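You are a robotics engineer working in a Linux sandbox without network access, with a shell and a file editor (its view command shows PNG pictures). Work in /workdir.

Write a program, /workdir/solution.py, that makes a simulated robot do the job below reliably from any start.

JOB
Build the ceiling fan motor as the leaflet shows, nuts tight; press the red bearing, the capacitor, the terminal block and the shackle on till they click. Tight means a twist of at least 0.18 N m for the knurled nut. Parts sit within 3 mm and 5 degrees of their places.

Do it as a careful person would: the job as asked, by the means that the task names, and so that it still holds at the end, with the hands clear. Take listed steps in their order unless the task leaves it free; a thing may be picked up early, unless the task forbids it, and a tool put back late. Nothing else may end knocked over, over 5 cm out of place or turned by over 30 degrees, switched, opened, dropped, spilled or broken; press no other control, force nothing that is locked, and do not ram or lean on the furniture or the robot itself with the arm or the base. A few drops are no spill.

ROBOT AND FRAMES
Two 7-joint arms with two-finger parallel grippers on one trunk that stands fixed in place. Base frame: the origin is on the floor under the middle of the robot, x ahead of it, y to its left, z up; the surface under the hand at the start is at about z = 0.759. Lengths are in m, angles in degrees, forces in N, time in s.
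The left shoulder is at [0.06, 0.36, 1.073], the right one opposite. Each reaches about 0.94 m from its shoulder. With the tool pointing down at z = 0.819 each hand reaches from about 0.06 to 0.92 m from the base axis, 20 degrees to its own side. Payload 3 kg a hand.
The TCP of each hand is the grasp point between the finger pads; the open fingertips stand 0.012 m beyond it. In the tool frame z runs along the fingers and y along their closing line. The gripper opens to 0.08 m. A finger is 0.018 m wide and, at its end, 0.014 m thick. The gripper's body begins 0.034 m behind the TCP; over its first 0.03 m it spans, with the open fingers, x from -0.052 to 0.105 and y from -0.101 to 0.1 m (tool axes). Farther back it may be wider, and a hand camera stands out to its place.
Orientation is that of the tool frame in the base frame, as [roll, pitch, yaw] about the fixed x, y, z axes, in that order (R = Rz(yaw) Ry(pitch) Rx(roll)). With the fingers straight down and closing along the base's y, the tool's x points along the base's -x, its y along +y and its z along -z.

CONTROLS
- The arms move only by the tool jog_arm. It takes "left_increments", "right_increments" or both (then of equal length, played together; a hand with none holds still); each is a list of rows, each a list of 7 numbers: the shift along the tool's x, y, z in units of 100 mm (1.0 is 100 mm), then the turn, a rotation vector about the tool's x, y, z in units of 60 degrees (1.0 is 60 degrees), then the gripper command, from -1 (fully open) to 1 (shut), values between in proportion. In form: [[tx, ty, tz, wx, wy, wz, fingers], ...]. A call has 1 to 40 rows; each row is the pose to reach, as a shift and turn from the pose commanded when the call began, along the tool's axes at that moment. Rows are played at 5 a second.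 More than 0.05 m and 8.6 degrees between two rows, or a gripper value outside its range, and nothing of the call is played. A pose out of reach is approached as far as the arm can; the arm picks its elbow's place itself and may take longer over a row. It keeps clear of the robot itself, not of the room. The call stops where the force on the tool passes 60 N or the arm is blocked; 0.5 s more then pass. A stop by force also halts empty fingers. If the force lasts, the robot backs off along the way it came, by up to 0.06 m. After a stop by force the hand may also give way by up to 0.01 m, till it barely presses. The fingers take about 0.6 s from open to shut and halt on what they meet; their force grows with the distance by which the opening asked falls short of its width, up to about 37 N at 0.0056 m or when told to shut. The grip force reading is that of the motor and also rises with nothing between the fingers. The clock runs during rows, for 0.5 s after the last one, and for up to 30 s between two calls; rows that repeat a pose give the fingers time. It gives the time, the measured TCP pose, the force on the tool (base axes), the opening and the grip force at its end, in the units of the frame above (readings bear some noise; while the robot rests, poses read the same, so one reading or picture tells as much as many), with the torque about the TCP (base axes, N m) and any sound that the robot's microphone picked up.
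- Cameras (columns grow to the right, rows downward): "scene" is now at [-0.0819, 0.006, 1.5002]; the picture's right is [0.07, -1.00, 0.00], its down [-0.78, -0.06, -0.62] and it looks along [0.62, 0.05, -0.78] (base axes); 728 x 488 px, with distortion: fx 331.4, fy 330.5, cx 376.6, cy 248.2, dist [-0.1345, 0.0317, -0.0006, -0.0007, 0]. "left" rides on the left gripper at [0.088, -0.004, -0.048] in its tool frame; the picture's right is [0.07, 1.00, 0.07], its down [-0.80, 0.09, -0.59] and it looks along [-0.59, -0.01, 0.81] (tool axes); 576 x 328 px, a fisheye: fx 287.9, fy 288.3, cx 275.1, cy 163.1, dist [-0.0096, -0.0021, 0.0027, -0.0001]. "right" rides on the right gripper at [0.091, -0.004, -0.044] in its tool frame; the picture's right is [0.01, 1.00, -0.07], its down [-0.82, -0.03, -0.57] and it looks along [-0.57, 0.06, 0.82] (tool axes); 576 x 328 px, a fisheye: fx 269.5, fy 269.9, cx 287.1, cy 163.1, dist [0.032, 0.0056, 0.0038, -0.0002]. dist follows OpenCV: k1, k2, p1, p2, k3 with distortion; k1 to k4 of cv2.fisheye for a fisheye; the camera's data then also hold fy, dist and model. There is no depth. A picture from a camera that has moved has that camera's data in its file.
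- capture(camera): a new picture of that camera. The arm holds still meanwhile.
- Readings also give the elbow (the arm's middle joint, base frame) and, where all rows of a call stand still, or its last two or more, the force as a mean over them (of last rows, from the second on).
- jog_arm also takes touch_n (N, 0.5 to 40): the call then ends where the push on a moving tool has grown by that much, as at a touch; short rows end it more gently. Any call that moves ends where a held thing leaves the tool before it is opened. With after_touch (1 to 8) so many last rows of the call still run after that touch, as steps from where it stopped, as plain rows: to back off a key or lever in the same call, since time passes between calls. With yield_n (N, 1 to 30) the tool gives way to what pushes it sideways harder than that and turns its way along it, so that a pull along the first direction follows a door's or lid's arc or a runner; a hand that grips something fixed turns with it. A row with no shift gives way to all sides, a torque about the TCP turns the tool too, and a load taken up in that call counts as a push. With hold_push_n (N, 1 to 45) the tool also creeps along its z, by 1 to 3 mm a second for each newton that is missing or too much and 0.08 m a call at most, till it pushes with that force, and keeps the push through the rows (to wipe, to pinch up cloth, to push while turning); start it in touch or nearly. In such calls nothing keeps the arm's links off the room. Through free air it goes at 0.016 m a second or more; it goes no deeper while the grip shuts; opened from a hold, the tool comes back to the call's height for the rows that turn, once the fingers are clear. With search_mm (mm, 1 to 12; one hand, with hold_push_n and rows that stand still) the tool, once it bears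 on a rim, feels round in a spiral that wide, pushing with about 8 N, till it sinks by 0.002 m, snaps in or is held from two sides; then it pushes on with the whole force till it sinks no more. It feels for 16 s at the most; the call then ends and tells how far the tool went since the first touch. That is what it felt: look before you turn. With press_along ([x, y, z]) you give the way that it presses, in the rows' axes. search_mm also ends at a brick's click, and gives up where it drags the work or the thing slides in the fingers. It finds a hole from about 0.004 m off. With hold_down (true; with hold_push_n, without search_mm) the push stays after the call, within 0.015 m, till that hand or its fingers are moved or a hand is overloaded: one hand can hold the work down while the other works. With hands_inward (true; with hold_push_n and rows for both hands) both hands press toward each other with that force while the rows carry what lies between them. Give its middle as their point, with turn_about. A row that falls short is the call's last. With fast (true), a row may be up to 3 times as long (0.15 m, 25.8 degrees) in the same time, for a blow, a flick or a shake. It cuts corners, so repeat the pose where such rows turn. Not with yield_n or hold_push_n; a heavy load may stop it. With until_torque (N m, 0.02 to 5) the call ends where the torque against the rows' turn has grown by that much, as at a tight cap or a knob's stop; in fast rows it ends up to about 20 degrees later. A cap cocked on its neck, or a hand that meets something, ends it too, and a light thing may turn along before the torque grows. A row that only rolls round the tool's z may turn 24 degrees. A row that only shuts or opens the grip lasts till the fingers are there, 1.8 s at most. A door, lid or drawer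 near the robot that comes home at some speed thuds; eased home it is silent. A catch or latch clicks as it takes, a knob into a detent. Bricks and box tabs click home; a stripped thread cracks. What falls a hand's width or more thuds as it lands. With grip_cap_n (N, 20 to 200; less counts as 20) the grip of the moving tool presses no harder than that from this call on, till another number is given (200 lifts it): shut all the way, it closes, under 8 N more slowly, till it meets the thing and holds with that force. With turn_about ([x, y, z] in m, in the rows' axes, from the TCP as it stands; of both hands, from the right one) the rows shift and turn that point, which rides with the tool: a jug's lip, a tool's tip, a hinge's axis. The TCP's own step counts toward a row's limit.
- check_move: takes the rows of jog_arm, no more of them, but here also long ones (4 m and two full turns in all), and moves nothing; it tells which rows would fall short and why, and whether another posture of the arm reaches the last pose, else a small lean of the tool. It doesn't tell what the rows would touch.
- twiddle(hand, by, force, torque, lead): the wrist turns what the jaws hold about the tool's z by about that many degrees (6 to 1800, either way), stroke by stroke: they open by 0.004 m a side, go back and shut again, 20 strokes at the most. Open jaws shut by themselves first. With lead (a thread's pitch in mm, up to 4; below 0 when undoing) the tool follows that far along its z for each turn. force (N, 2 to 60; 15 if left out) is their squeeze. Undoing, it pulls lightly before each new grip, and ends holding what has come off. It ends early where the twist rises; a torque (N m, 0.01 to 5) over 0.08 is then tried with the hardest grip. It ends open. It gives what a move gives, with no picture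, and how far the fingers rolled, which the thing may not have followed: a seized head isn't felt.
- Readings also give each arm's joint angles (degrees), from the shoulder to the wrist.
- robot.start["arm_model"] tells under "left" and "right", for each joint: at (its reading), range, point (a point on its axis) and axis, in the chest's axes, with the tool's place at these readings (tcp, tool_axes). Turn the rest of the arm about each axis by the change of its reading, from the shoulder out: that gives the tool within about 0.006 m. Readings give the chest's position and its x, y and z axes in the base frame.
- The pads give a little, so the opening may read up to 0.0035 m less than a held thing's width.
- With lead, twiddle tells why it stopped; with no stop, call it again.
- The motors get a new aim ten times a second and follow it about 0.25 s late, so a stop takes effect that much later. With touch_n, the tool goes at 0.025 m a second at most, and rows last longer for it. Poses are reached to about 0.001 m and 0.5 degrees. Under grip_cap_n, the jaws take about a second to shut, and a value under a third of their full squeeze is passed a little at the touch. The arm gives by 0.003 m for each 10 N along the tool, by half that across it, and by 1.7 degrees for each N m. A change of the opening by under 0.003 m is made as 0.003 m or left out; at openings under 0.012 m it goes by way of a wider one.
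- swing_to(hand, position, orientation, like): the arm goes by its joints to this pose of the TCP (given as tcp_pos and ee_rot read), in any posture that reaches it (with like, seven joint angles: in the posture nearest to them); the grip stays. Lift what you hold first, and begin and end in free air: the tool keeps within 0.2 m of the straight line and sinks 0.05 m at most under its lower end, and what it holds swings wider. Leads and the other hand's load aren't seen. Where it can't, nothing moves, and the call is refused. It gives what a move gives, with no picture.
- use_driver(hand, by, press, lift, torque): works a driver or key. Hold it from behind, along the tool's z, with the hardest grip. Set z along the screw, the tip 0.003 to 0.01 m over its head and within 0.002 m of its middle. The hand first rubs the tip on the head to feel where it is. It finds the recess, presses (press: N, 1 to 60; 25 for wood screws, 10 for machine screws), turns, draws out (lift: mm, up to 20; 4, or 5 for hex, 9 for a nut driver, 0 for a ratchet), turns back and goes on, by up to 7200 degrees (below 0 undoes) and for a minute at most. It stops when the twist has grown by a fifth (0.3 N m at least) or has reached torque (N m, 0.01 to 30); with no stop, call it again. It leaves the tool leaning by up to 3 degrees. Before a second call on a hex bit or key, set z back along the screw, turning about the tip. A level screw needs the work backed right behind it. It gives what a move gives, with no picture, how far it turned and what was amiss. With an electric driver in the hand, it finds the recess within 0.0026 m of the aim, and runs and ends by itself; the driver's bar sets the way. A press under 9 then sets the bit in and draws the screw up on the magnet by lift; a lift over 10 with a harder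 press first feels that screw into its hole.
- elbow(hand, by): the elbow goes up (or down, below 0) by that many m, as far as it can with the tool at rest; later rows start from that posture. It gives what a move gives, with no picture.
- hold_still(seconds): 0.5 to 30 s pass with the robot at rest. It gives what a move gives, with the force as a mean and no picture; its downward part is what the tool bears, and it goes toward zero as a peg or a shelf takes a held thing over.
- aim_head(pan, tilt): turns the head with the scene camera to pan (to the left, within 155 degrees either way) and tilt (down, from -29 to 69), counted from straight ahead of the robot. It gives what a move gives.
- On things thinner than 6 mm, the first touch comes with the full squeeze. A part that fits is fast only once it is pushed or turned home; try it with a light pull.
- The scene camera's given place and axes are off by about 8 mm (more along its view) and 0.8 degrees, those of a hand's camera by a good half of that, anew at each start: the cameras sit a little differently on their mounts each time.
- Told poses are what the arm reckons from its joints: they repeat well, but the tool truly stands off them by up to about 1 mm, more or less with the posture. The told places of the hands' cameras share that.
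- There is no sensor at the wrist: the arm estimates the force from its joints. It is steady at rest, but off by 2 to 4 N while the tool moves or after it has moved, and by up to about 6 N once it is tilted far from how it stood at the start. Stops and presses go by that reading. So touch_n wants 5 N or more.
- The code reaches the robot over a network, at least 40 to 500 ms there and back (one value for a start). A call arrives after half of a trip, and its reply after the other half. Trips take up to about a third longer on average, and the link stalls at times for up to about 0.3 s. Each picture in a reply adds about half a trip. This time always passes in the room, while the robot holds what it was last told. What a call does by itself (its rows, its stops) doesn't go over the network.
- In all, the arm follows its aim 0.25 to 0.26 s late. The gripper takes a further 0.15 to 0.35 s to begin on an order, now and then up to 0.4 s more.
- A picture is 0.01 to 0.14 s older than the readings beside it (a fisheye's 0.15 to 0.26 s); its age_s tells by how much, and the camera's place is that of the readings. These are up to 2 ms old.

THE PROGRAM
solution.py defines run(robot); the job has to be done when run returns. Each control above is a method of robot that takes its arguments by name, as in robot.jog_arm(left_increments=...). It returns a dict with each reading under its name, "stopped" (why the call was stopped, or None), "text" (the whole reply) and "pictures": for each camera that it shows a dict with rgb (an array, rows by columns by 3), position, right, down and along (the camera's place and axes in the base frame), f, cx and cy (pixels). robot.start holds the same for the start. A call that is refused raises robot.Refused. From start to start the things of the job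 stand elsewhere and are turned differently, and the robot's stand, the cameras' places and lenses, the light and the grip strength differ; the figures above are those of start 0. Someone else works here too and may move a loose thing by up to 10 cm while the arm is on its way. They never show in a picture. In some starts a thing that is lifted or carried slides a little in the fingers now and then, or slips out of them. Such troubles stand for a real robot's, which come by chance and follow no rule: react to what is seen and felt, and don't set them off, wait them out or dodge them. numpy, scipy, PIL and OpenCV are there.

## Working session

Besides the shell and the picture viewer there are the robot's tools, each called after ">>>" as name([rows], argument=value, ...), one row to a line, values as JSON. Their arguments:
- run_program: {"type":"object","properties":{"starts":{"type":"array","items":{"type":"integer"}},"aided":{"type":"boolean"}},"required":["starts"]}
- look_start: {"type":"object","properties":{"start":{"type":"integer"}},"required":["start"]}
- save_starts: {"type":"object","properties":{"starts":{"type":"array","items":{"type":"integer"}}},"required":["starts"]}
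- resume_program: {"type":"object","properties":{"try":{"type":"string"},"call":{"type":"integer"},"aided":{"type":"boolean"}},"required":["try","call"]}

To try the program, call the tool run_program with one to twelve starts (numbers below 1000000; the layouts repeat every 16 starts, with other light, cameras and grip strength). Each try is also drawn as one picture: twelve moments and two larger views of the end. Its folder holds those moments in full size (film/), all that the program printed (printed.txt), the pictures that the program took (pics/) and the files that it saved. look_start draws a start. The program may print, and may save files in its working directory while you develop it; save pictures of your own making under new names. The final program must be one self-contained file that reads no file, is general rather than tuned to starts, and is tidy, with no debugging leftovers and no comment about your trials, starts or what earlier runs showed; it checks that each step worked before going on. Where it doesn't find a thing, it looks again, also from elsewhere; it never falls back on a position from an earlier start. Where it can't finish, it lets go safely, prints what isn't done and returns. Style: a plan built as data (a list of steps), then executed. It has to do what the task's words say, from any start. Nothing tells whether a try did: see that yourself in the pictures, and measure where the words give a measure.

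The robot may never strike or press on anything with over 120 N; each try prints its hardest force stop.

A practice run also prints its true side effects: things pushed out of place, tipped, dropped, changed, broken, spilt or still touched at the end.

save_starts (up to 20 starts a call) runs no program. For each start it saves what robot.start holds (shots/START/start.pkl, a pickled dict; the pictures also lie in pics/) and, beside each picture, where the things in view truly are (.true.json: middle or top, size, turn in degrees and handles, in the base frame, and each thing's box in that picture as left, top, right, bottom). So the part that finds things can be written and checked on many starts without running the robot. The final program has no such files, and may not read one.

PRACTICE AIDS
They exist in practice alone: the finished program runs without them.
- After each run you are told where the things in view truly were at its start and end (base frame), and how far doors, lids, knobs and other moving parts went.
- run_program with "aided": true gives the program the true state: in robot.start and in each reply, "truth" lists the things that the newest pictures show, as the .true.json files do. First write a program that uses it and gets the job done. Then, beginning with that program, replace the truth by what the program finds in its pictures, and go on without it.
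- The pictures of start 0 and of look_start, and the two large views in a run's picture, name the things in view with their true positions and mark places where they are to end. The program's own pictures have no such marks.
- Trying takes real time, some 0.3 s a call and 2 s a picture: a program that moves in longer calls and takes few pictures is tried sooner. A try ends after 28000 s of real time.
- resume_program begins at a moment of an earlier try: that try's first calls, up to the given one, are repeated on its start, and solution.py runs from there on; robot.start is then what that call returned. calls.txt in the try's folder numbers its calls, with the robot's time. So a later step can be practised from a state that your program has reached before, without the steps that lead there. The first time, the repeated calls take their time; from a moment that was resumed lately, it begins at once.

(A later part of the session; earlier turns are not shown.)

```bash
cd /workdir; cat src/f_bench.py src/g_grasp.py
```

```text
# ------------------------------------------------------------------------- the bench

# The bench and what belongs on it: x range, y range and top, in millimetres of the bench frame.
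TABLE, BOARD, RAISED = -51, -42, -34
FURNITURE = {
    "right board": ((-125, 210), (-465, -120), BOARD),
    "left board": ((-130, 125), (115, 460), BOARD),
    "stand": ((-100, 100), (-100, 100), BOARD),
    "buttons": ((132, 215), (-22, 70), -14),
    "tools": ((135, 600), (70, 700), -14),
    "spare stator": ((178, 600), (0, 145), -10),
    "its shaft": ((200, 600), (50, 86), 88),
    "wedge pusher": ((149, 171), (148, 171), 92),
    "winding bowl": ((136, 600), (258, 442), 58),
    "stator in the bowl": ((160, 600), (315, 455), 175),
    "fixtures": ((300, 600), (-35, 200), 60),
    "winding head": ((230, 600), (200, 450), 220),
    "machine": ((340, 600), (-110, 700), 250),
    "leaflet": ((280, 600), (-540, -110), 220),
}
WALL = -601
BENCH_TOP = ((-166, 270), (-600, 600))

# The parts to be fitted, the easiest to tell apart first.
KIT = [COVER, ROTOR, CARRIER, STATOR, BLUE_BEARING, RED_BEARING, BLOCK, CAPACITOR, *4 * [NUT], COLLAR, SHACKLE,
       SPACER, *4 * [WASHER]]


@dataclass(eq=False)
class Part:
    """A thing on the bench. Its pose is None while it is lost or in a hand.

    seat: once it is fitted, where it belongs in the housing's frame.
    last_seen: where it was last seen from close by, or last held.
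    missed_at: where the look before a grip did not show it; if it is found there again, that look was misled.
    heavy: whether it has proved too heavy to be held out level.
    """
    shape: Shape
    pose: Pose = None
    seat: Pose = None
    last_seen: np.ndarray = None
    missed_at: np.ndarray = np.inf
    heavy: bool = False

    @property
    def middle(self):
        return self.pose.apply(self.shape.middle)

    def lose(self):
        self.pose, self.last_seen = None, self.middle if self.last_seen is None else self.last_seen


class Relief:
    """The heights of the furniture and of some parts on it, on a millimetre grid."""
    CORNER, SIZE = np.array([-500, -800]), np.array([1100, 1600])

    def __init__(self, frame, furniture, parts, floor=TABLE):
        self.frame = frame
        self.heights = np.full(self.SIZE, floor, np.float32)
        self.taken = np.zeros(self.SIZE, np.uint8)
        for xs, ys, top in furniture:
            self.heights[slice(*xs - self.CORNER[0]), slice(*ys - self.CORNER[1])] = max(top, floor)
        for part in parts:
            cells, z = self.cells(part.pose.apply(part.shape.fine_skin))
            np.maximum.at(self.heights.ravel(), cells, np.float32(z))
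            self.taken.flat[cells] = part.shape in (HOUSING, *KIT)
        self._grown = {}

    def cells(self, points):
        """Flat grid indices and heights of base-frame points."""
        local = self.frame.local(points) / MM
        index = np.clip(np.rint(local[..., :2]).astype(int) - self.CORNER, 0, self.SIZE - 1)
        return index[..., 0] * self.SIZE[1] + index[..., 1], local[..., 2]

    def depth(self, points, margin=1):
        """How far each point lies under the tallest thing within margin millimetres of it."""
        if margin not in self._grown:
            ticks = np.arange(-margin, margin + 1)
            self._grown[margin] = cv2.dilate(self.heights, np.uint8(np.hypot(ticks, ticks[:, None]) < margin + 0.5))
        cells, z = self.cells(points)
        return (self._grown[margin].ravel()[cells] - z) * MM

    def vacant(self, points):
        """Which points lie over the bare bench, clear of every part."""
        taken = cv2.morphologyEx(self.taken, cv2.MORPH_CLOSE, cv2.getStructuringElement(cv2.MORPH_ELLIPSE, (17, 17)))
        return ((taken == 0) & (self.heights < RAISED + 2)).ravel()[self.cells(points)[0]]


@lru_cache(maxsize=2)
def joined(seated):
    """One shape for several shapes at their seats, and another for those of their solids that are off the axis."""
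    solids = [solid.moved(seat) for shape, seat in seated for solid in shape.solids]
    return Shape("motor", solids), Shape("studs", [s for s in solids if np.linalg.norm(s.pose.pos[:2]) > 50 * MM])


class Bench:
    """What is known of the bench and of the things on it."""

    def __init__(self, frame):
        self.frame = frame
        self.housing = Part(HOUSING, frame, seat=Pose())
        self.parts = [self.housing] + [Part(shape) for shape in KIT]
        self.floors = frame.pos[2] + np.array([TABLE, BOARD, RAISED]) * MM
        self.mirages = []

    @cached_property
    def bare(self):
        return Relief(self.frame, FURNITURE.values(), [])

    def known(self, without=None):
        return [part for part in self.parts if part.pose and part is not without]

    def lost(self, without=None):
        return [part for part in self.parts if not part.pose and part is not without]

    def fitted(self, shape=None):
        return [part for part in self.parts if part.seat and shape in (None, part.shape)]

    def relief(self, without=None):
        return Relief(self.frame, FURNITURE.values(), self.known(without))

    def surroundings(self, part, without=None):
        """The relief, corrected by how a part lies: no board is higher under it, and one that is much higher ends before it."""
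        skin, furniture = self.frame.local(part.pose.apply(part.shape.skin)) / MM, []
        for xs, ys, top in FURNITURE.values():
            bounds, below = np.array([xs, ys]), skin[skin[:, 2] < top - 4, :2]
            if top == BOARD and len(below):
                moved = np.c_[below.max(0) + 4, below.min(0) - 4]
                cuts = (moved - bounds) * (1, -1)
                bounds = np.where((cuts == cuts.min()) & (cuts > 0), moved, bounds).astype(int)
            elif top == BOARD:
                top = min(top, skin[:, 2].min())
            furniture.append((*bounds, top))
        return Relief(self.frame, furniture, self.known(without), min(TABLE, skin[:, 2].min()))

    def airspace(self, without=None):
        """The relief, raised everywhere to the height of the tallest lost part."""
        floor = max([TABLE] + [BOARD + part.shape.height / MM for part in self.lost(without)])
        return Relief(self.frame, FURNITURE.values(), self.known(without), floor)

    def wall_gap(self, points):
        return self.frame.local(points)[..., 1].min(-1) - WALL * MM

    def blockers(self, point, without=None):
        """The solids of the parts round a point."""
        near = [p for p in self.known(without) if np.linalg.norm(p.middle - point) < p.shape.radius + 70 * MM]
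        return [solid.moved(part.pose) for part in near for solid in part.shape.body]

    def has_room(self, shape, pose, overlap=0.7 * MM):
        """Whether a part could be there: over the bench, and not inside the machine or another part."""
        middle, skin = pose.apply(shape.middle), pose.apply(thinned(shape.skin, 200))
        solids = [s.moved(part.pose) for part in self.known() if part.shape not in PROPS.values() for s in part.shape.body]
        inside = np.any([solid.distance(skin) < -overlap for solid in solids], axis=0) | (self.bare.depth(skin) > 11 * MM)
        over = all(low < value < high for value, (low, high) in zip(self.frame.local(middle) / MM, BENCH_TOP))
        twin = any(part.shape is shape and np.linalg.norm(part.middle - middle) < 8 * MM for part in self.known())
        return over and not twin and inside.mean() < 0.04

    def search(self, pictures):
        """Looks in some pictures for lost parts that lie on the bare bench."""
        (x0, x1), (y0, y1) = BENCH_TOP
        cells = self.frame.apply(grid(np.arange(x0, x1, 2), np.arange(y0, y1, 2), [TABLE])[:, :, 0] * MM)
        layers = [cells, cells + (BOARD - TABLE) * MM * Z]
        for shape in dict.fromkeys(part.shape for part in self.lost()):
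            lost, relief = [part for part in self.lost() if part.shape is shape], self.relief()
            spots = likely_spots(shape, pictures, layers, len(lost) + 5, relief.vacant(cells))
            finds = [recognise(shape, spot, pictures, self.floors, self.blockers(spot)) for spot in spots]
            FINDS[shape.name] = finds  # DEV
            finds = [(score - self.doubt(shape, pose), pose) for score, pose in finds]
            for score, pose in sorted(finds, key=lambda find: -find[0]):
                if lost and score > shape.least and self.has_room(shape, pose) and relief.vacant(pose.apply(shape.middle)):
                    self.note(lost.pop(), pose)
                    relief = self.relief()
                    log("found", shape.name, pose.apply(shape.middle), "tilt", pose.tilt, [round(float(f[0]), 2) for f in finds])  # DEV

    def doubt(self, shape, pose):
        """What to take off the score of a find in a place where closer looks have shown nothing."""
        return 0.1 * sum(np.linalg.norm(pose.apply(shape.middle) - other) < 20 * MM for other in self.mirages)

    def resting_guesses(self, part, pictures):
        """Ways in which a part may rest on the things round where it fell, each with how well its colour stands out."""
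        shape, relief = part.shape, self.relief()
        pitch, step = max(5 * MM, shape.radius / 8), min(20, np.degrees(10 * MM / shape.radius))
        ticks = np.arange(-0.12, 0.12, pitch)
        places, skin = part.last_seen + lattice(ticks, ticks, [0]), thinned(shape.skin, 120) - shape.middle
        slants = [turn(axis, k * step) for k in range(int(41 / step) + 1) for axis in spokes(6 * k or 1)]
        halo = (np.linalg.norm(skin, axis=1).max() + 5 * MM) * spokes(12)
        for rest in shape.rests(step):
            rises = np.array([relief.depth(places[:, None] + skin @ (slant @ rest).T).max(1) for slant in slants])
            colour, patch = next(iter((shape.seen_from(Z, Pose(rot=rest))[1] or shape.patches).items()))
            for slant, rise, low in zip(slants, rises, rises < rises.min(0) + pitch):
                middles, rot = (places + np.outer(rise - 1.5 * MM, Z))[low], slant @ rest
                inside, around = (plan_view(pictures, colour, middles[:, None] + points)[0].mean(1)
                                  for points in ((thinned(patch, 24) - shape.middle) @ rot.T, halo))
                contrast = inside - 0.7 * around
                yield from ((contrast[k], middles[k], rot) for k in np.argsort(-contrast)[:50])

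    def rummage(self, part, pictures):
        """Looks for a lost part on and against the things round where it fell."""
        shape, cells, near = part.shape, {}, np.arange(-4, 5, 2) * MM
        for _, middle, rot in sorted(self.resting_guesses(part, pictures), key=lambda guess: -guess[0]):
            cells.setdefault(tuple(middle[:2] // shape.radius), []).append(Pose(middle - rot @ shape.middle, rot))
        twins = np.array([other.middle for other in self.known() if other.shape is shape]).reshape(-1, 3)
        groups = [poses[:22] for poses in cells.values()
                  if np.all(np.linalg.norm(twins - poses[0].apply(shape.middle), axis=1) > 1.3 * shape.radius)]
        finds = [find for poses in groups[:60]
                 for find in ranked_matches(shape, poses, pictures, lattice(near, near, 1.5 * near))[:3]]
        poses = [steady(shape, pose, pictures) for _, pose in sorted(finds, key=lambda find: -find[0])[:20]]
        finds = [(match(shape, pose, pictures, blockers=self.blockers(pose.pos))[0] - self.doubt(shape, pose), pose)
                 for pose in poses if self.has_room(shape, pose, 3 * MM)]
        FINDS["rummage"] = groups, poses  # DEV
        score, pose = max(finds, key=lambda find: find[0], default=(0, None))
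        log("rummaged", shape.name, score, pose and pose.apply(shape.middle), pose and pose.tilt, len(finds))  # DEV
        if score > shape.least:
            self.note(part, pose)

    def note(self, part, pose):
        """Notes a loose part's pose, and the stick or stand under it if it still lies on that."""
        part.pose, prop = pose, PROPS.get(part.shape)
        above = pose.pos[2] - self.floors[1 if part.shape is STATOR else 2]
        if prop and pose.tilt < 10 and abs(above) < 4 * MM:
            part.pose = pose.shifted(-above / 2 * Z)  # the height seen and the height expected are about equally sure
            self.parts = [p for p in self.parts if p.shape is not prop or np.linalg.norm(p.pose.pos - pose.pos) > 15 * MM]
            self.parts.append(Part(prop, Pose(part.pose.pos, self.frame.rot)))

    def take_stock(self, pictures):
        """Counts those loose parts as lost whose places the pictures show to be empty."""
        ticks = np.arange(-4, 5) * MM
        for part in self.known():
            if part.seat or part.shape not in KIT:
                continue
            skin, blockers = part.pose.apply(thinned(part.shape.skin, 60)), self.blockers(part.middle, part)
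            witnesses = [p for p in pictures
                         if np.linalg.norm(p.pose.pos - part.middle) < 0.3 and p.sees(skin, blockers).mean() > 0.85]
            scores = [match(part.shape, part.pose, [p], lattice(ticks, ticks, [0]), blockers).max() for p in witnesses]
            if len(scores) > 1 and max(scores) < 0.5 * part.shape.least:
                log("missing", part.shape.name, scores)  # DEV
                part.lose()

    def track_motor(self, pictures, guide=HOUSING, reach=0):
        """Follows the housing, which stands loose, and then the fitted part that guides the next one.

        reach: how much farther than usual to look for it, in millimetres.
        """
        rigid = [part for part in self.fitted() if part.shape.radius > 60 * MM or part.shape in (WASHER, NUT)]
        (motor, studs), before = joined(tuple((part.shape, part.seat) for part in rigid)), self.housing.pose
        hiding = [solid.moved(part.pose) for part in self.known() for solid in part.shape.body
                  if part not in rigid and np.linalg.norm(part.middle - before.pos) < 0.13]
        wide, near = np.arange(-reach, reach + 1, 24) * MM, np.arange(-12, 13) * MM
        places = [before.shifted(shift) for shift in lattice(wide, wide, [0])] + [before.turned(turn(Z, yaw)) for yaw in (-4, 4)]
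        score, pose = best_match(motor, places, pictures, lattice(near, near, [0]), hiding)
        if score < 0.8 * HOUSING.least:
            log("motor not seen", score)  # DEV
            return False
        pose = fit(motor, pose, pictures, SLIDE[:2], COARSE, hiding)
        yaws, bulk = np.arange(-6, 6.1, 0.5), [*hiding, *(s.moved(pose) for s in motor.body if s not in studs.solids)]
        scores = [match(studs, pose.turned(turn(Z, yaw)), pictures, blockers=bulk)[0] - 0.01 * abs(yaw) for yaw in yaws]
        change = fit(motor, pose.turned(turn(Z, yaws[np.argmax(scores)])), pictures, SLIDE, FINE, hiding) @ before.inverse()
        for part in self.fitted():
            part.pose = change @ part.pose
        log("motor", score, max(scores), self.housing.pose.pos, self.housing.pose.yaw)  # DEV
        self.track_carrier(pictures)
< truncated lines 262-265 >
... - before.yaw)  # DEV
        return True

    def track_carrier(self, pictures):
        """Follows the carrier, which swings and rocks on the shaft, with the parts on it."""
        riders = [part for part in self.fitted() if part.shape in (CARRIER, BLOCK, CAPACITOR)]
        if not riders:
            return
        loaded, hub = joined(tuple((part.shape, part.seat) for part in riders))[0], riders[0].seat.apply(CARRIER.middle)
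        hiding = [solid.moved(part.pose) for part in self.fitted() if part not in riders for solid in part.shape.body]

        def swung(pose, yaws, leans):
            return [(pose @ Pose().turned(turn(Z, yaw) @ turn(X, lean), about=hub))
                    .shifted(COLLAR.radius * np.radians(abs(lean)) * Z) for yaw in yaws for lean in leans]

        ticks = np.arange(-2, 3) * MM
        pose = best_match(loaded, swung(self.housing.pose, range(-180, 180, 5), [0]), pictures, lattice([0], [0], ticks))[1]
        yaws = pose.yaw - self.housing.pose.yaw + np.arange(-5, 6)
        score, pose = best_match(loaded, swung(self.housing.pose, yaws, (-3, 0, 3)), pictures,
                                 lattice(ticks, ticks, ticks) / 2, hiding)
        pose = fit(loaded, pose, pictures, SLIDE, FINE, hiding)
        for part in riders:
            part.pose = pose @ part.seat
        log("  carrier", score, pose.apply(hub) - self.housing.pose.apply(hub), "yaw", pose.yaw - self.housing.pose.yaw, "lean", pose.rot[2, 1] * 57.3, truth(CARRIER, riders[0].pose))  # DEV

    def free_spots(self, part):
        """A few points on the boards with much room round them, not far from a part; the best first."""
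        relief = self.relief(without=part)
        room = cv2.distanceTransform(np.uint8(relief.heights == BOARD), cv2.DIST_L2, 3)[::5, ::5] * MM
        spots = self.frame.apply((grid(*map(np.arange, room.shape), [0])[:, :, 0] * 5 + (*Relief.CORNER, BOARD)) * MM)
        merit = (np.minimum(room, part.shape.radius + 50 * MM) - 0.05 * np.linalg.norm(spots - part.middle, axis=2)
                 - 0.2 * np.abs(spots[..., 0] - 0.5) - (room < part.shape.radius / 2))
        for _ in range(3):
            spot = spots.reshape(-1, 3)[merit.argmax()]
            merit -= np.linalg.norm(spots - spot, axis=2) < 90 * MM
            yield spot


# ------------------------------------------------------------------------- grasps

@dataclass
class Grasp:
    """A way to hold a part: the tool's pose in the part's frame, and the width between the pads.

    grounded: whether the fingertips have to be set down on what the part lies on.
    sweep: how far one pad pushes the part along the tool's y before the other pad meets it.
    play: how much less than the width the opening may read.
    """
    tool: Pose
    width: float
    cost: float
    grounded: bool = False
    sweep: float = 0.0
    play: float = 4 * MM


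def pinches(width, low, pitches, best=0, yaws=(0,), depth=9, off_axis=0.0, cost=0):
    """Grasps across a part's axis, in millimetres. The pads reach down to low and past the axis by depth."""
    grasps = []
    for yaw, pitch in itertools.product(yaws, pitches):
        rot = turn(Z, yaw) @ turn(Y, pitch) @ DOWN
        pinch = np.array([0, off_axis, low + depth * abs(rot[2, 2])]) * MM + HALF_PAD * abs(rot[2, 0]) * Z
        tool = Pose(pinch + rot @ (0, 0, depth * MM - FINGERTIP), rot)
        grasps.append(Grasp(tool, width * MM, cost + 0.15 * abs(pitch - best)))
    return grasps


def washer_pinches(below, pitches, rolls, cost):
    """Grasps of a washer near the pads' low corners, with both tips at least that many millimetres below it."""
    grasps = []
    for pitch, roll in itertools.product(pitches, rolls):
        rot = turn(X, roll) @ turn(Y, pitch) @ DOWN
        tips = -(below * MM + WASHER.radius * abs(rot[2, 1])) * Z
        tool = Pose(tips + rot @ ((4.5 if below > 0 else 6.5) * MM * np.sign(pitch), 0, -FINGERTIP), rot)
        grasps.append(Grasp(tool, 2 * WASHER.radius, cost + 0.1 * abs(pitch) + abs(roll), grounded=below < 0))
    return grasps


SLIGHT, STEEP = (0, 15, -15, 30, -30), (0, 15, -15, 30, -30, 45, -45, 60, -60, 75, -75, 90, -90)
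GRASPS = {
    RED_BEARING: pinches(35, 4.5, STEEP[:7], depth=4),
    ROTOR: pinches(11.5, 1.5, SLIGHT[:3], yaws=(0, 180), off_axis=70.25),
    STATOR: pinches(14, 95, SLIGHT),
    SPACER: pinches(23, 2.5, STEEP[:7]),
    BLUE_BEARING: pinches(35, 2, STEEP[:7]),
    COVER: pinches(46, 21.5, (*SLIGHT, 45), best=45, yaws=range(0, 90, 15)),
    WASHER: (washer_pinches(4.5, SLIGHT[:3], [0], 0) + washer_pinches(2.2, (*SLIGHT, 8, -8), (0, 4, -4), 4)
             + washer_pinches(0.8, (*SLIGHT, 8, -8), (0, 4, -4, 7, -7, 9.5, -9.5), 12)
             + washer_pinches(-0.9, SLIGHT[:3], [0], 40)),
    NUT: pinches(25, 10.5, (*STEEP, -40), depth=7),
    COLLAR: pinches(32, 4, STEEP[:7], depth=7),
    CARRIER: pinches(26.6, 7, SLIGHT, yaws=(0, 180), depth=7) + pinches(26.6, 12, SLIGHT, yaws=(90, 270), depth=5, cost=8),
    BLOCK: pinches(31.4, 7.5, STEEP, depth=5) + pinches(17.6, 7.5, STEEP, yaws=(90,), depth=5, cost=2),
    CAPACITOR: pinches(27, 15, SLIGHT[:3], depth=9) + pinches(27, 26, STEEP, depth=6, cost=3),
    SHACKLE: pinches(29, 33, STEEP, yaws=(90,), depth=5) + pinches(25, 33, STEEP, depth=5, cost=4),
}

# Clearance round the hand in millimetres, the room beside each pad, and the cost of working that close.
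CLOSENESS = ((6, 8.5 * MM, 0), (3, 5.5 * MM, 5), (1, 3.5 * MM, 20))


def makeshift_grasps(bench, part):
    """Ways to pinch a part however it lies, with the fingertips as low as its surroundings let them go."""
    cleared, body, grasps = bench.surroundings(part, without=part), np.vstack([solid.surface(12 * MM) for solid in HAND]), []
    skin = part.pose.apply(thinned(part.shape.fine_skin, 2000))
    lengthwise = heading(part.pose.rot[:, 0 if abs(part.pose.rot[2, 0]) < 0.3 and part.shape.period else 2])
    pitches, margin = ([0], 1) if part.shape is WASHER else ((*SLIGHT, 45, 52, 59), 3)
    offsets = [(aside, share) for aside in (0, -5, 5) for share in (0, -1, 1) if part.shape is WASHER or not aside * share]
    for yaw, pitch, (aside, share) in itertools.product(range(0, 360, 15), pitches, offsets):
        rot = turn(Z, lengthwise + yaw) @ turn(Y, pitch) @ DOWN
        across = (skin - part.middle) @ rot[:, 1]
        width = round(np.ptp(across), 3)
        if width > min(np.ptp(skin @ turn(Z, other) @ rot[:, 1]) for other in (-30, -15, 15, 30)) + 2 * MM:
            continue
        sweep = share * max(0.0, (WIDEST - width) / 2 - 3.5 * MM)
        tool = Pose(part.middle + rot @ (aside * MM, (across.min() + across.max()) / 2 + sweep, -4 * MM), rot)
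        fingers = np.vstack([finger_points(gap) for gap in np.linspace(width, width + 2 * abs(sweep) + 11 * MM, 4)])
        lacks = [cleared.depth(tool.apply(fingers)).max() + 0.5 * MM, cleared.depth(tool.apply(body), margin).max() + 2 * MM]
        lack = max(0.0, *lacks)
        tool = tool.shifted(lack * Z)
        between = tool.local(skin) + sweep * Y
        between = between[(np.abs(between[:, 0]) < HALF_PAD) & (np.abs(between[:, 2] - 3 * MM) < HALF_PAD)]
        ends = [between[side * between[:, 1] > width / 2 - (3 * MM if part.shape.period else 0.03 * width)] for side in (-1, 1)]
        if width < WIDEST - 18 * MM and all(map(len, ends)):
            skew = angle_between(ends[1].mean(0) - ends[0].mean(0), Y)
            cost = 0.5 * skew + 0.1 * abs(pitch) + 0.5 * abs(aside) + lack / MM + 15 * abs(share)
            grasp = Grasp(part.pose.inverse() @ tool, width, cost, lacks[0] == lack > 4 * MM, sweep, max(4 * MM, width / 4))
            grasps += [grasp] * int(skew < 15)
    return grasps


def tipping(tool, grasp):
    """The poses through which a hand that holds the rotor ring by its wall tips it up on its far edge."""
    centre = grasp.tool.inverse().pos
    side = np.sign(centre[1])
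    return [tool @ Pose().turned(turn(X, side * angle), centre + side * ROTOR.radius * Y) for angle in range(0, 61, 3)]


@dataclass
class Transfer:
    """How a part gets to a goal.

    spin: the part's end pose in the goal's frame.
    rise: how far above the goal the hand has to let go.
    """
    arm: Arm
    grasp: Grasp
    opening: float
    goal: Pose
    spin: Pose
    rise: float


def within_reach(bench, arm, tool, margin=10):
    """Whether the arm gets there on its own side of the bench, with its elbow clear of the wall."""
    angles = arm.kinematics.solve(tool, margin) if bench.frame.local(tool.pos)[1] * arm.inward < 0.19 else None
    if angles is None or (arm.side == "right" and angles[4] > 65):  # rather than twist more, it would swing its elbow out
        return False
    shoulder, _, _, elbow, wrist, *_ = (bench.wall_gap(point[None]) for point in arm.kinematics.forward(angles)[1])
    return elbow > min(0.13, shoulder - 0.02) and wrist > 0.09


def plan_transfer(bench, arms, part, goals, drop, shunned, makeshift=None):
    """The easiest way to take a part and let it go at most drop above one of the goals, or None.

    shunned: tool poses at which taking it or putting it down has not worked.
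    makeshift: grasps to use in place of the part's own, where it only has to be moved or turned over.
    """
    grasps, spins = (makeshift, [Pose()]) if makeshift else (GRASPS[part.shape], part.shape.spins)
    crowded, cleared, emptied = bench.surroundings(part), bench.surroundings(part, without=part), bench.relief(without=part)
    perched = np.median(cleared.depth(part.pose.pos + (part.shape.radius + 5 * MM) * spokes(24))) < -2 * MM

    def effort(arm, tool):
        return arm.strain(tool) + 6 * sum(tool.near(other, 30 * MM, 25) for other in shunned)

    def for_taking(arm, grasp, tool):
        clearance = -cleared.depth(tool.apply(finger_points(grasp.width))).max() if tool.axis[2] < -0.3 else 0
        if clearance > 0 and (makeshift or not (grasp.grounded and perched)):
            for margin, slack, cost in CLOSENESS:
                opening = min(WIDEST, grasp.width + 2 * (abs(grasp.sweep) + slack))
                hand = tool.apply(arm.outline(opening))
                if crowded.depth(hand, margin).max() < 0 and bench.wall_gap(hand) > 4 * margin * MM:
                    yield cost + effort(arm, tool) + 0.03 * (180 - tool.tilt), opening
                    return

    def for_leaving(arm, grasp, tool):
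        hand = tool.apply(arm.outline(grasp.width + 7 * MM))
        for margin, _, cost in CLOSENESS if tool.axis[2] < 0.1 and bench.wall_gap(hand) > 30 * MM else ():
            rise = max(0.0, emptied.depth(hand, margin).max())
            if rise <= drop:
                yield cost + effort(arm, tool) + 2 * rise / drop, rise
                return

    def can_tip(arm, grasp, tool):
        poses = tipping(tool, grasp)
        hand = np.vstack([pose.apply(arm.body) for pose in poses[2:]])
        clear = emptied.depth(hand, 6).max() < 0 and bench.wall_gap(hand) > 30 * MM
        return clear and all(within_reach(bench, arm, poses[-1].shifted(rise * Z), 20) for rise in (0, 0.12))

    options = []
    for arm, grasp in itertools.product(arms, grasps):
        grips = [(spin, spin @ grasp.tool) for spin in spins]
        takes = [(*take, spin, part.pose @ grip) for spin, grip in grips for take in for_taking(arm, grasp, part.pose @ grip)]
        leaves = [(*leave, goal, spin, goal @ grip) for goal in goals if takes for spin, grip in grips
                  for leave in for_leaving(arm, grasp, goal @ grip)]
        for (take_cost, opening, first, start), (leave_cost, rise, goal, second, end) in itertools.product(takes, leaves):
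            twist = start.offset(end)[1] * (1 if part.shape is STATOR else 0.02)
            cost = grasp.cost + take_cost + leave_cost + twist
            options.append((cost, start, end, arm, grasp, opening, goal, first, second, rise))
    reaches, margin = lru_cache(maxsize=None)(within_reach), 2 if part.shape is WASHER else 10
    for cost, start, end, arm, grasp, opening, goal, first, second, rise in sorted(options, key=lambda option: option[0]):
        if part.heavy and not (can_tip(arm, grasp, start) and can_tip(arm, grasp, end)):
            continue
        if reaches(bench, arm, start, margin) and reaches(bench, arm, end) and reaches(bench, arm, end.shifted(0.1 * Z)):
            log("plan", part.shape.name, arm.side, "cost", cost, "pitch", 180 - grasp.tool.tilt, "open", opening / MM, "yaws", start.yaw - 180, end.yaw - 180, "tilts", 180 - start.tilt, 180 - end.tilt, "rise", rise / MM)  # DEV
            return Transfer(arm, replace(grasp, tool=first @ grasp.tool), opening, goal, second @ first.inverse(), rise)
    return None


def plan_detour(bench, arms, part, shunned):
    """A transfer to a free spot that brings a part a quarter turn nearer to upright, or else into a handier lie; or None.

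    Where the hand cannot get low enough for the whole turn, the part is let go leaning and falls the rest of the way.
    """
    lie, upended = part.pose, part.pose.tilt > 135
    leans = (0, 6, 12, 22) if upended else (0, 15, 30) if part.shape.height < 20 * MM else (0, 6, 12)
    headings = lie.yaw + np.arange(0, 360, 90) if upended else [heading(lie.axis)]
    ways = [[turn(Y, tilt - lie.tilt) @ turn(Z, -way) @ lie.rot for way in headings]
            for tilt in (*(90 * upended + lean for lean in leans if lean < lie.tilt), lie.tilt)]
    kinds, cleared = (None, makeshift_grasps(bench, part)), bench.relief(without=part)

    def handy(goal):
        """Whether the part will stand there, or lie so that a leaning hand can take it by its top."""
        tool = Pose(goal.apply(part.shape.middle) + 10 * MM * Z, turn(Z, heading(goal.axis)) @ turn(Y, 48) @ DOWN)
        hand = tool.apply(arms[0].body)
        roomy = cleared.depth(hand, 12).max() < 0 and bench.wall_gap(hand) > 30 * MM
        return goal.tilt < 40 or (roomy and any(within_reach(bench, arm, tool, 15) for arm in arms))

    for rots, spot, grasps in itertools.product((*ways, None), bench.free_spots(part), kinds):
        goals = [part.shape.lying(turn(Z, yaw) @ rot, spot) for rot in rots or [lie.rot] for yaw in (0, 45, -45, 90, -90)]
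        goals = list(filter(handy, goals)) if rots else goals
        transfer = goals and plan_transfer(bench, arms, part, goals, (3 if lie.tilt > 20 else 8) * MM, shunned, grasps)
        if transfer:
            return transfer
    return None


def hindrance(bench, arms, part):
    """A loose neighbour that keeps the hands from a part."""
    others = [other for other in bench.known(without=part) if other.shape in KIT and not other.seat]
    for other in sorted(others, key=lambda other: np.linalg.norm(other.middle - part.middle) - other.shape.radius)[:3]:
        tidied = copy.copy(bench)
        tidied.parts = [p for p in bench.parts if p is not other]
        if plan_detour(tidied, arms, part, ()) and plan_detour(bench, arms, other, ()):
            return other
    raise Trouble(f"there is no way to grip the {part.shape.name}")
```

```bash
cd /workdir; cat src/h_shop.py src/i_hold.py
```

```text
# ------------------------------------------------------------------------- moving and looking

# Views of the housing for calibrating a camera: yaw toward the other arm, tilt and distance.
CALIBRATION_VIEWS = ((0, 0, 0.30), (0, 30, 0.22), (-55, 0, 0.19), (0, 0, 0.17),
                     (60, 25, 0.21), (110, 0, 0.18), (170, 0, 0.20), (120, 25, 0.26))
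# Points of the bench frame to look at for a view of the whole bench, and to wait at.
SURVEY_POINTS = ((-0.09, -0.03), (-0.07, -0.18), (0.1, -0.2), (0.1, -0.35), (-0.07, -0.33), (-0.07, -0.48), (0.1, -0.5),
                 (-0.07, 0.5), (0.04, 0.43), (-0.08, 0.36), (-0.09, 0.22), (0.04, 0.22), (0.04, 0.1), (-0.09, 0.08))
PARKING = {"right": (0.1, -0.38, 0.2), "left": (0.06, 0.46, 0.2)}


class Workshop:
    """The two arms at the bench. One arm works at a time while the other waits aside."""

    def __init__(self, robot):
        self.robot = robot
        self.arms = [Arm(robot, "right"), Arm(robot, "left")]
        self.bench = Bench(Pose((0.5, 0.0, 0.81)))  # straight ahead, until the housing has been seen
        self.working = None
        self.motor_seen_by = None
        self.poor_views = []

    def arm_for(self, point):
        return self.arms[int(self.bench.frame.local(point)[1] > 0.02)]

    def engage(self, arm):
        """Makes an arm the working one, and parks the other."""
        if self.working not in (None, arm):
            self.park(self.working)
        self.working = arm

    def park(self, arm):
        self.travel(arm, Pose(self.bench.frame.apply(PARKING[arm.side]), DOWN))

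    def travel(self, arm, goal, opening=WIDEST, hold=None):
        """Moves a hand to a pose anywhere over the bench: briskly if it is empty, else low and gently."""
        self.engage(arm)
        airspace = self.bench.airspace(without=hold and hold.part)
        if hold:
            arm.aim = arm.pose
            points = np.vstack([arm.outline(hold.grasp.width), hold.pose.apply(hold.part.shape.skin)])
        else:
            points = np.vstack([arm.body, *map(finger_points, np.linspace(arm.gap, opening, 3).round(3))])
            lack = airspace.depth(arm.pose.apply(points), 4).max() + 4 * MM
            if lack > 0:
                arm.move(arm.aim.shifted(lack * Z), 15 * MM)
            arm.opening = opening
        for way in (self.glide, self.swing) if hold else (self.swing, self.glide):
            path = way(arm, goal, points, airspace)
            if path:
                if not arm.follow(paced(path, 22 * MM if hold else 45 * MM)):
                    raise Trouble(f"the {arm.side} arm did not get through ({arm.stopped})")
                return
        raise Trouble(f"there is no way for the {arm.side} arm")

    def glide(self, arm, goal, points, airspace):
        """A path to goal that carries the points just over everything in the way, or None."""
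        first, last = (arm.kinematics.solve(pose, margin=-10) for pose in (arm.aim, goal))
        if last is None:
            return None
        path = [arm.aim, *arm.kinematics.sweep(arm.angles if first is None else first, last)[1:-1], goal]
        for k, pose in enumerate(path):
            wanted = min(4 * k, 4 * (len(path) - 1 - k), 20) * MM
            path[k] = pose.shifted(max(0.0, wanted - self.bench.wall_gap(pose.apply(points))) * self.bench.frame.rot[:, 1])
        heights = np.array([pose.pos[2] + airspace.depth(pose.apply(points), 12).max() + 12 * MM for pose in path])
        heights = np.maximum(heights, min(arm.aim.pos[2], goal.pos[2]))
        heights[[0, -1]] = np.maximum(heights[[0, -1]], (arm.aim.pos[2], goal.pos[2]))
        heights = grey_dilation(heights, structure=-10 * MM * np.maximum(np.abs(np.arange(-25, 26)) - 1, 0), mode="nearest")
        heights = np.minimum(np.maximum.accumulate(heights), np.maximum.accumulate(heights[::-1])[::-1])
        path = [arm.aim, *(pose.at_height(z) for pose, z in zip(path, heights)), goal]
        return path if arm.can_follow(path[1:]) else None

    def swing(self, arm, goal, points, airspace):
        """Rises as far as needed and swings over goal by the joints; gives the path from there, or None."""
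        over = goal
        for _ in range(4):
            angles = arm.kinematics.solve(over, margin=0)
            if angles is None:
                break
            sweep = arm.kinematics.sweep(arm.angles, angles)
            swept = np.array([pose.apply(points) for pose in sweep])
            if self.bench.wall_gap(swept).min() < 15 * MM:
                break
            lacks = airspace.depth(swept, 12).max(1) + 14 * MM
            if lacks.max() < 0:
                return arm.swing(over, angles) and [arm.aim, goal]
            lower_end = min(arm.aim.pos[2], over.pos[2])
            height = max(max(pose.pos[2], lower_end) + lack for pose, lack in zip(sweep, lacks) if lack >= 0) + 8 * MM
            over = goal.at_height(max(over.pos[2], height))
            if arm.aim.pos[2] < height and not arm.follow(paced([arm.aim, arm.aim.at_height(height)], 35 * MM)):
                break
        return None

    def view_pose(self, arm, point, yaw, tilt, distance):
        """The tool's pose at which its camera looks straight at a point."""
        rot = self.bench.frame.rot @ turn(Z, yaw) @ turn(Y, tilt) @ DOWN
        return Pose(point - rot @ arm.mount.apply(distance * Z), rot)

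    def views(self, arm, point, distance, count=2, subject=None):
        """Pictures of a point from different sides, from which nothing stands before it."""
        bench, pictures, choices = self.bench, [], []
        airspace, others = bench.airspace(), bench.relief(without=subject)
        for yaw, tilt, extra in itertools.product(range(-180, 180, 20), (-15, 0, 15, 30), (0, 0.03, 0.07, 0.12)):
            tool = self.view_pose(arm, point, yaw, tilt, distance + extra)
            hand, sight = tool.apply(arm.outline(WIDEST)), np.linspace(point, (tool @ arm.mount).pos, 60)[6:]
            if airspace.depth(hand, 12).max() < -15 * MM and bench.wall_gap(hand) > 25 * MM:
                hidden = others.depth(sight, 6).max() > 0
                choices.append((arm.strain(tool) + 150 * extra + 8 * hidden + 0.03 * abs(tilt - 15 * (count == 1))
                                + 3 * (tilt < 0), tool))

        def sameness(tool):
            camera = tool @ arm.mount
            return (sum(max(0.0, 38 - angle_between(camera.axis, p.pose.axis)) for p in pictures)
                    + 4 * sum(np.linalg.norm(camera.pos - eye) < 40 * MM for eye in self.poor_views))

        while len(pictures) < count:
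            choices.sort(key=lambda choice: choice[0] + 0.01 * choice[1].offset(arm.aim)[1] + sameness(choice[1]))
            tool = next((tool for _, tool in choices if within_reach(bench, arm, tool)), None)
            if tool is None:
                raise Trouble("there is no free view")
            try:
                self.travel(arm, tool)
            except Trouble:
                self.poor_views.append((tool @ arm.mount).pos)
                raise
            pictures.append(arm.look())
        return pictures

    def find_housing(self, pictures, floors):
        """The housing's pose in some pictures, or None."""
        cells = grid(np.arange(0.25, 0.8, 3 * MM), np.arange(-0.3, 0.3, 3 * MM), [np.mean(floors)])[:, :, 0]
        finds = [recognise(HOUSING, spot, pictures, floors) for spot in likely_spots(HOUSING, pictures, [cells], 2)]
        score, pose = max(finds, key=lambda find: find[0], default=(0, None))
        log("housing", score)  # DEV
        if score < HOUSING.least:
            return None
        pose = steady(HOUSING, pose, pictures)
        return Pose(pose.pos, turn(Z, wrap(pose.yaw, 90)))

    def get_bearings(self):
        """Finds the housing, which sets the bench frame, and calibrates both cameras over it."""
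        right, left = self.arms
        self.park(right)
        for aside in (0.0, 0.12, -0.12):
            self.travel(left, self.view_pose(left, self.bench.frame.pos + aside * Y, 0, 10, 0.3))
            frame = self.find_housing([left.look()], self.bench.frame.pos[2] + np.array([-40, -30, -20]) * MM)
            if frame:
                frame = Pose(frame.pos)
                break
        for arm in (left, right):
            if not frame:
                raise Trouble("the lower housing is not to be seen")
            self.bench, pictures = Bench(frame), []
            for yaw, tilt, distance in CALIBRATION_VIEWS:
                tool = self.view_pose(arm, frame.pos, yaw * arm.inward, tilt, distance)
                if within_reach(self.bench, arm, tool):
                    self.travel(arm, tool)
                    pictures.append(arm.look())
            arm.mount_error = find_mount_error(pictures)
            for picture in pictures:
                picture.pose = picture.told @ arm.mount_error
            frame = self.find_housing(pictures, frame.pos[2] + np.arange(-46, -13, 4) * MM)
            if frame:
                arm.white = find_white(pictures, frame)
                frame = self.feel_height(arm, frame)
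        if not frame:
            raise Trouble("the lower housing is not to be seen")
        self.bench = Bench(frame)

    def feel_height(self, arm, frame):
        """Touches the rim of the housing's hub, and corrects the heights of the camera and of the frame by that."""
        self.bench, tool = Bench(frame), frame @ Pose((HUB_RIM * MM + FINGERTIP) * Z, DOWN)
        self.travel(arm, tool.shifted(12 * MM * Z), 32 * MM)
        arm.settle(tool.shifted(8 * MM * Z), within=1 * MM)
        arm.move(tool.shifted(-10 * MM * Z), 1.5 * MM, touch_n=10)
        log("touched", (arm.pose.pos - tool.pos), arm.force * MM)  # DEV
        arm.move(tool.at_height(arm.pose.pos[2] - 3 * MM), 1.5 * MM)
        rise = arm.pose.pos[2] - tool.pos[2]
        log("NOTE", "height", rise / MM, arm.force * MM, truth(HOUSING, frame))  # DEV
        arm.move(tool.shifted(12 * MM * Z), 6 * MM)
        if abs(rise) > 6 * MM:
            raise Trouble("the lower housing is not where it seemed to be")
        arm.mount_error = arm.told_mount.inverse() @ arm.mount.shifted(-rise * Z)
        return frame.shifted(rise * Z)

    def survey(self):
        """Pictures of the whole bench."""
        points = self.bench.frame.apply([(*point, BOARD * MM) for point in SURVEY_POINTS])
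        return [self.views(self.arm_for(point), point, 0.26, count=1)[0] for point in points]

    def seek(self, part):
        """Looks for a lost part where it was last, and then all over the bench."""
        pictures = []
        if part.last_seen is not None:
            below = np.array([*part.last_seen[:2], self.bench.floors[2]])
            pictures = self.views(self.arm_for(below), below, 0.24, count=3)
            self.bench.take_stock(pictures)
            self.bench.rummage(part, pictures)
            self.bench.search(pictures)
        if not part.pose:
            pictures += self.survey()
            self.bench.take_stock(pictures)
            self.bench.search(pictures)
        if not part.pose:
            raise Trouble(f"the {part.shape.name} is not to be seen")

    def examine(self, part):
        """Gets the exact pose of a loose part from close pictures, and gives these."""
        for _ in range(3):
            if not part.pose:
                self.seek(part)
            shape, blockers = part.shape, self.bench.blockers(part.middle, part)
            pictures = self.views(self.arm_for(part.middle), part.middle, 0.12 + 0.8 * shape.radius, subject=part)
            score, pose = reconsider(shape, part.pose, pictures, self.bench.floors, blockers)
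            log("examine", shape.name, score, pose.apply(shape.middle), "tilt", pose.tilt, "yaw", pose.yaw, "change", pose.apply(shape.middle) - part.middle)  # DEV
            if not shape.period:
                pose = pose @ Pose(rot=turn(Z, heading(self.bench.frame.rot[:, 0] @ pose.rot)))
            if score > shape.least:
                self.bench.note(part, pose)
                part.last_seen = part.middle
                self.bench.take_stock(pictures)
            else:
                self.bench.mirages.append(part.middle)
                self.poor_views += [picture.pose.pos for picture in pictures]
                part.lose()
            confirmed = bool(part.pose)
            self.bench.search(pictures)
            if confirmed:
                return pictures
        raise Trouble(f"the {part.shape.name} is not where it seemed to be")

    def watch_motor(self, arm, point, guide=HOUSING):
        """Follows the motor in close pictures of a point of its frame; steps back to find it if it has been moved."""
        bench = self.bench
        if not bench.track_motor(self.views(arm, bench.housing.pose.apply(point), 0.16), guide):
            bench.track_motor(self.views(arm, bench.housing.pose.pos, 0.28), reach=120)
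            if not bench.track_motor(self.views(arm, bench.housing.pose.apply(point), 0.2), guide):
                raise Trouble("the motor is not to be seen")
        self.motor_seen_by = arm


# ------------------------------------------------------------------------- taking and carrying

LIGHT_TOUCH, FIRM_TOUCH = 7, 20  # newtons
CATCH = 0.5 * MM  # a hole finds its pin from this far off


class Hold:
    """A part in the fingers. pose is the part's pose in the tool frame."""

    def __init__(self, shop, part, transfer):
        self.shop, self.part, self.arm, self.grasp = shop, part, transfer.arm, transfer.grasp
        self.opening = transfer.opening
        self.pose = self.grasp.tool.inverse().shifted(self.grasp.sweep * Y)
        self.looks = self.origin = None

    def take(self, pictures):
        """Goes over the part, makes sure that it is still there, and grips it."""
        shop, arm, part, grasp = self.shop, self.arm, self.part, self.grasp
        tool = part.pose @ grasp.tool
        above = (shop.bench.relief().depth(tool.apply(finger_points(0)), 6).max() + 8 * MM) * Z
        shop.travel(arm, tool.shifted(above), self.opening)
        picture, blockers = arm.look(), shop.bench.blockers(part.middle, part)
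        own = [p for p in (*pictures, picture) if np.array_equal(p.focal, picture.focal)]
        pose = fit(part.shape, part.pose, own, SLIDE, COARSE[2:], blockers)
        score = match(part.shape, fit(part.shape, pose, [picture], SLIDE, FINE, blockers), [picture], blockers=blockers)[0]
        log("hover", score, pose.pos - part.pose.pos, pose.yaw - part.pose.yaw, fit(part.shape, pose, [picture], SLIDE, FINE, blockers).pos - pose.pos)  # DEV
        if score > 0.4 * part.shape.least:
            part.pose, tool = pose, pose @ grasp.tool
        elif np.linalg.norm(part.middle - part.missed_at) > 3 * MM:
            part.missed_at = part.middle
            raise Trouble(f"the {part.shape.name} seems to have moved")
        arm.settle(tool.shifted(above), within=0.7 * MM)
        arm.move(tool.shifted(-3 * MM * Z * grasp.grounded), (1 if grasp.grounded else 3) * MM, touch_n=LIGHT_TOUCH)
        arrived = arm.pose.near(tool, 2.5 * MM, 2) or not arm.stopped
        log("  down", arm.pose.pos - tool.pos, arm.force * MM, arm.stopped and "touch")  # DEV
        if arrived and grasp.grounded:
            openings = list(np.arange(grasp.width - 2 * MM, self.opening, 3.5 * MM)[::-1]) + [grasp.width - 2 * MM] * 3
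            arm.follow([arm.pose.shifted(0.2 * MM * Z)] * len(openings), openings)
            log("  shut", arm.pose.pos - tool.pos, arm.force * MM, arm.gap / MM, arm.squeeze)  # DEV
        if arrived and not (grasp.grounded and part.shape is WASHER):  # a hard grip would ride up over its thin edge
            arm.grip(0)
        log("gripped", arrived, arm.gap / MM, grasp.width / MM, arm.pose.pos - tool.pos, arm.squeeze)  # DEV
        if not (arrived and self.firm):
            arm.grip(self.opening)
            arm.move(tool.shifted(above), 10 * MM)
            raise Trouble(f"the fingers missed the {part.shape.name}")
        self.pose = self.pose.shifted(arm.pose.local(tool.pos) * (1, 0, 1))
        self.origin, self.looks = part.pose, arm.look().in_frame(arm.pose)
        part.lose()

    @property
    def firm(self):
        return -self.grasp.play < self.arm.gap - self.grasp.width < 2.5 * MM and self.arm.squeeze > 4

    @property
    def where(self):
        """The part's pose in the base frame."""
        return self.arm.pose @ self.pose

    def tool_for(self, pose):
        return pose @ self.pose.inverse()

    def check(self, picture):
        """Takes note if a picture shows that the part has slid down or turned in the fingers."""
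        slip = find_slip(self.part.shape, self.pose, self.looks, picture.in_frame(picture.tool))
        if not slip:
            raise Trouble(f"the {self.part.shape.name} has shifted in the fingers")
        self.pose = slip @ self.pose

    def carry(self, pose):
        """Lifts the part gently and brings it to a pose."""
        if self.arm.move(self.arm.aim.shifted(8 * MM * Z), 3 * MM) and self.firm:
            self.shop.travel(self.arm, self.tool_for(pose), hold=self)
        if not self.firm:
            raise Trouble(f"the {self.part.shape.name} slipped out")

    def lower(self, pose, touch=LIGHT_TOUCH):
        """Moves the part to a pose until it meets something; gives how far above the pose it then is."""
        self.arm.move(self.tool_for(pose), 1.5 * MM, touch_n=touch)
        log("lower", touch, self.where.pos - pose.pos, "F", self.arm.force * MM, self.arm.heard)  # DEV
        return (self.where.pos - pose.pos)[2]

    def feel_in(self, seat, touch, enough):
        """Lowers the part; where it meets a rim, tries the likeliest places nearby. Tells whether it got that low."""
        lever = self.part.shape.radius * np.radians(1)
        spread = (0.7 * MM, 0.7 * MM, max(0.4 * MM, 0.4 * lever) * bool(self.part.shape.period))
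        doubt = np.random.default_rng(0).standard_t(4, (3000, 3)) * spread
        guesses, level = doubt, np.inf
        aim = seat
        for _ in range(20):
            short = self.lower(aim, touch)
            log("  at", self.where.pos - seat.pos)  # DEV
            if short < enough or not self.firm:
                return short < enough
            tried = np.array([*((self.where.pos + aim.pos) / 2 - seat.pos)[:2], wrap(aim.yaw - seat.yaw) * lever])
            if short < level - 4 * MM:
                guesses, level = doubt + tried / 2, short
            guesses = guesses[np.linalg.norm(guesses - tried, axis=1) > CATCH]
            x, y, arc = guesses[KDTree(guesses).query_ball_point(guesses[:300], CATCH, return_length=True).argmax()]
            aim = seat.shifted(np.array([x, y, 0])).turned(turn(Z, arc / lever))
            clear = self.tool_for(aim.shifted((short + 2.5 * MM) * Z))
            self.arm.follow([self.arm.aim.at_height(clear.pos[2])] * 2 + [clear] * 2)
        return False

    def let_go(self):
        """Takes the push off, opens, and draws the fingers up clear of the part."""
        arm = self.arm
        for _ in range(5):
            arm.move(arm.pose.shifted(0.3 * MM * Z), 2 * MM)
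            log("  unload", arm.force * MM, self.where.pos)  # DEV
            if arm.force[2] < 3:
                break
        self.part.pose, self.part.last_seen = self.where, self.where.pos
        arm.grip(self.grasp.width + 7 * MM)
        arm.move(arm.aim.shifted(20 * MM * Z), 7 * MM)

    def put_down(self, pose):
        self.carry(pose.shifted(12 * MM * Z))
        self.lower(pose.shifted(-2 * MM * Z))
        self.let_go()

    def give_back(self):
        """After a failure, puts the part back where it lay, or notes where it fell."""
        try:
            if self.origin and not self.part.pose and self.firm:
                self.put_down(self.origin)
        finally:
            if not self.part.pose:
                self.part.last_seen = self.where.pos


class RingHold(Hold):
    """The rotor ring, held by its wall. Where its weight prises the fingers apart, it is carried hanging."""

    def take(self, pictures):
        super().take(pictures)
        if not self.part.heavy and self.sags():
            self.part.heavy = True
            self.let_go()
            raise Trouble("the rotor ring is too heavy to be carried level")

    def regrip(self, force):
        arm, before = self.arm, self.arm.pose
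        arm.follow([arm.aim] * 2, [self.grasp.width + 7 * MM] * 2, grip_cap_n=force)
        arm.grip(0)
        self.pose = self.pose.shifted(arm.pose.local(before.pos) * (1, 0, 1))

    def sags(self):
        """Tries a short lift with some of the grip held in reserve."""
        arm, start = self.arm, self.arm.aim
        self.regrip(0.8 * arm.squeeze)
        arm.move(start.shifted(3 * MM * Z), 1 * MM)
        level = arm.gap
        arm.move(start.shifted(22 * MM * Z), 3 * MM)
        spread = arm.gap - level
        log("NOTE", "spread", spread / MM, level / MM, arm.squeeze, arm.force[2])  # DEV
        arm.move(start, 3 * MM)
        self.regrip(200)
        log("regripped", arm.squeeze, self.where.pos - self.origin.pos)  # DEV
        return spread > 0.5 * MM

    def check(self, picture):
        if not self.part.heavy:
            super().check(picture)

    def carry(self, pose):
        """Tips a heavy ring up, and tips it down again just over the pose, where its far edge soon finds support."""
        if not self.part.heavy:
            return super().carry(pose)
        down = tipping(self.tool_for(pose.shifted(-8 * MM * Z)), self.grasp)[::-1]
        if self.arm.follow(tipping(self.arm.aim, self.grasp)):
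            super().carry(down[0] @ self.pose)
            if self.arm.follow(down):
                return None
        raise Trouble("the rotor ring could not be tipped")
```

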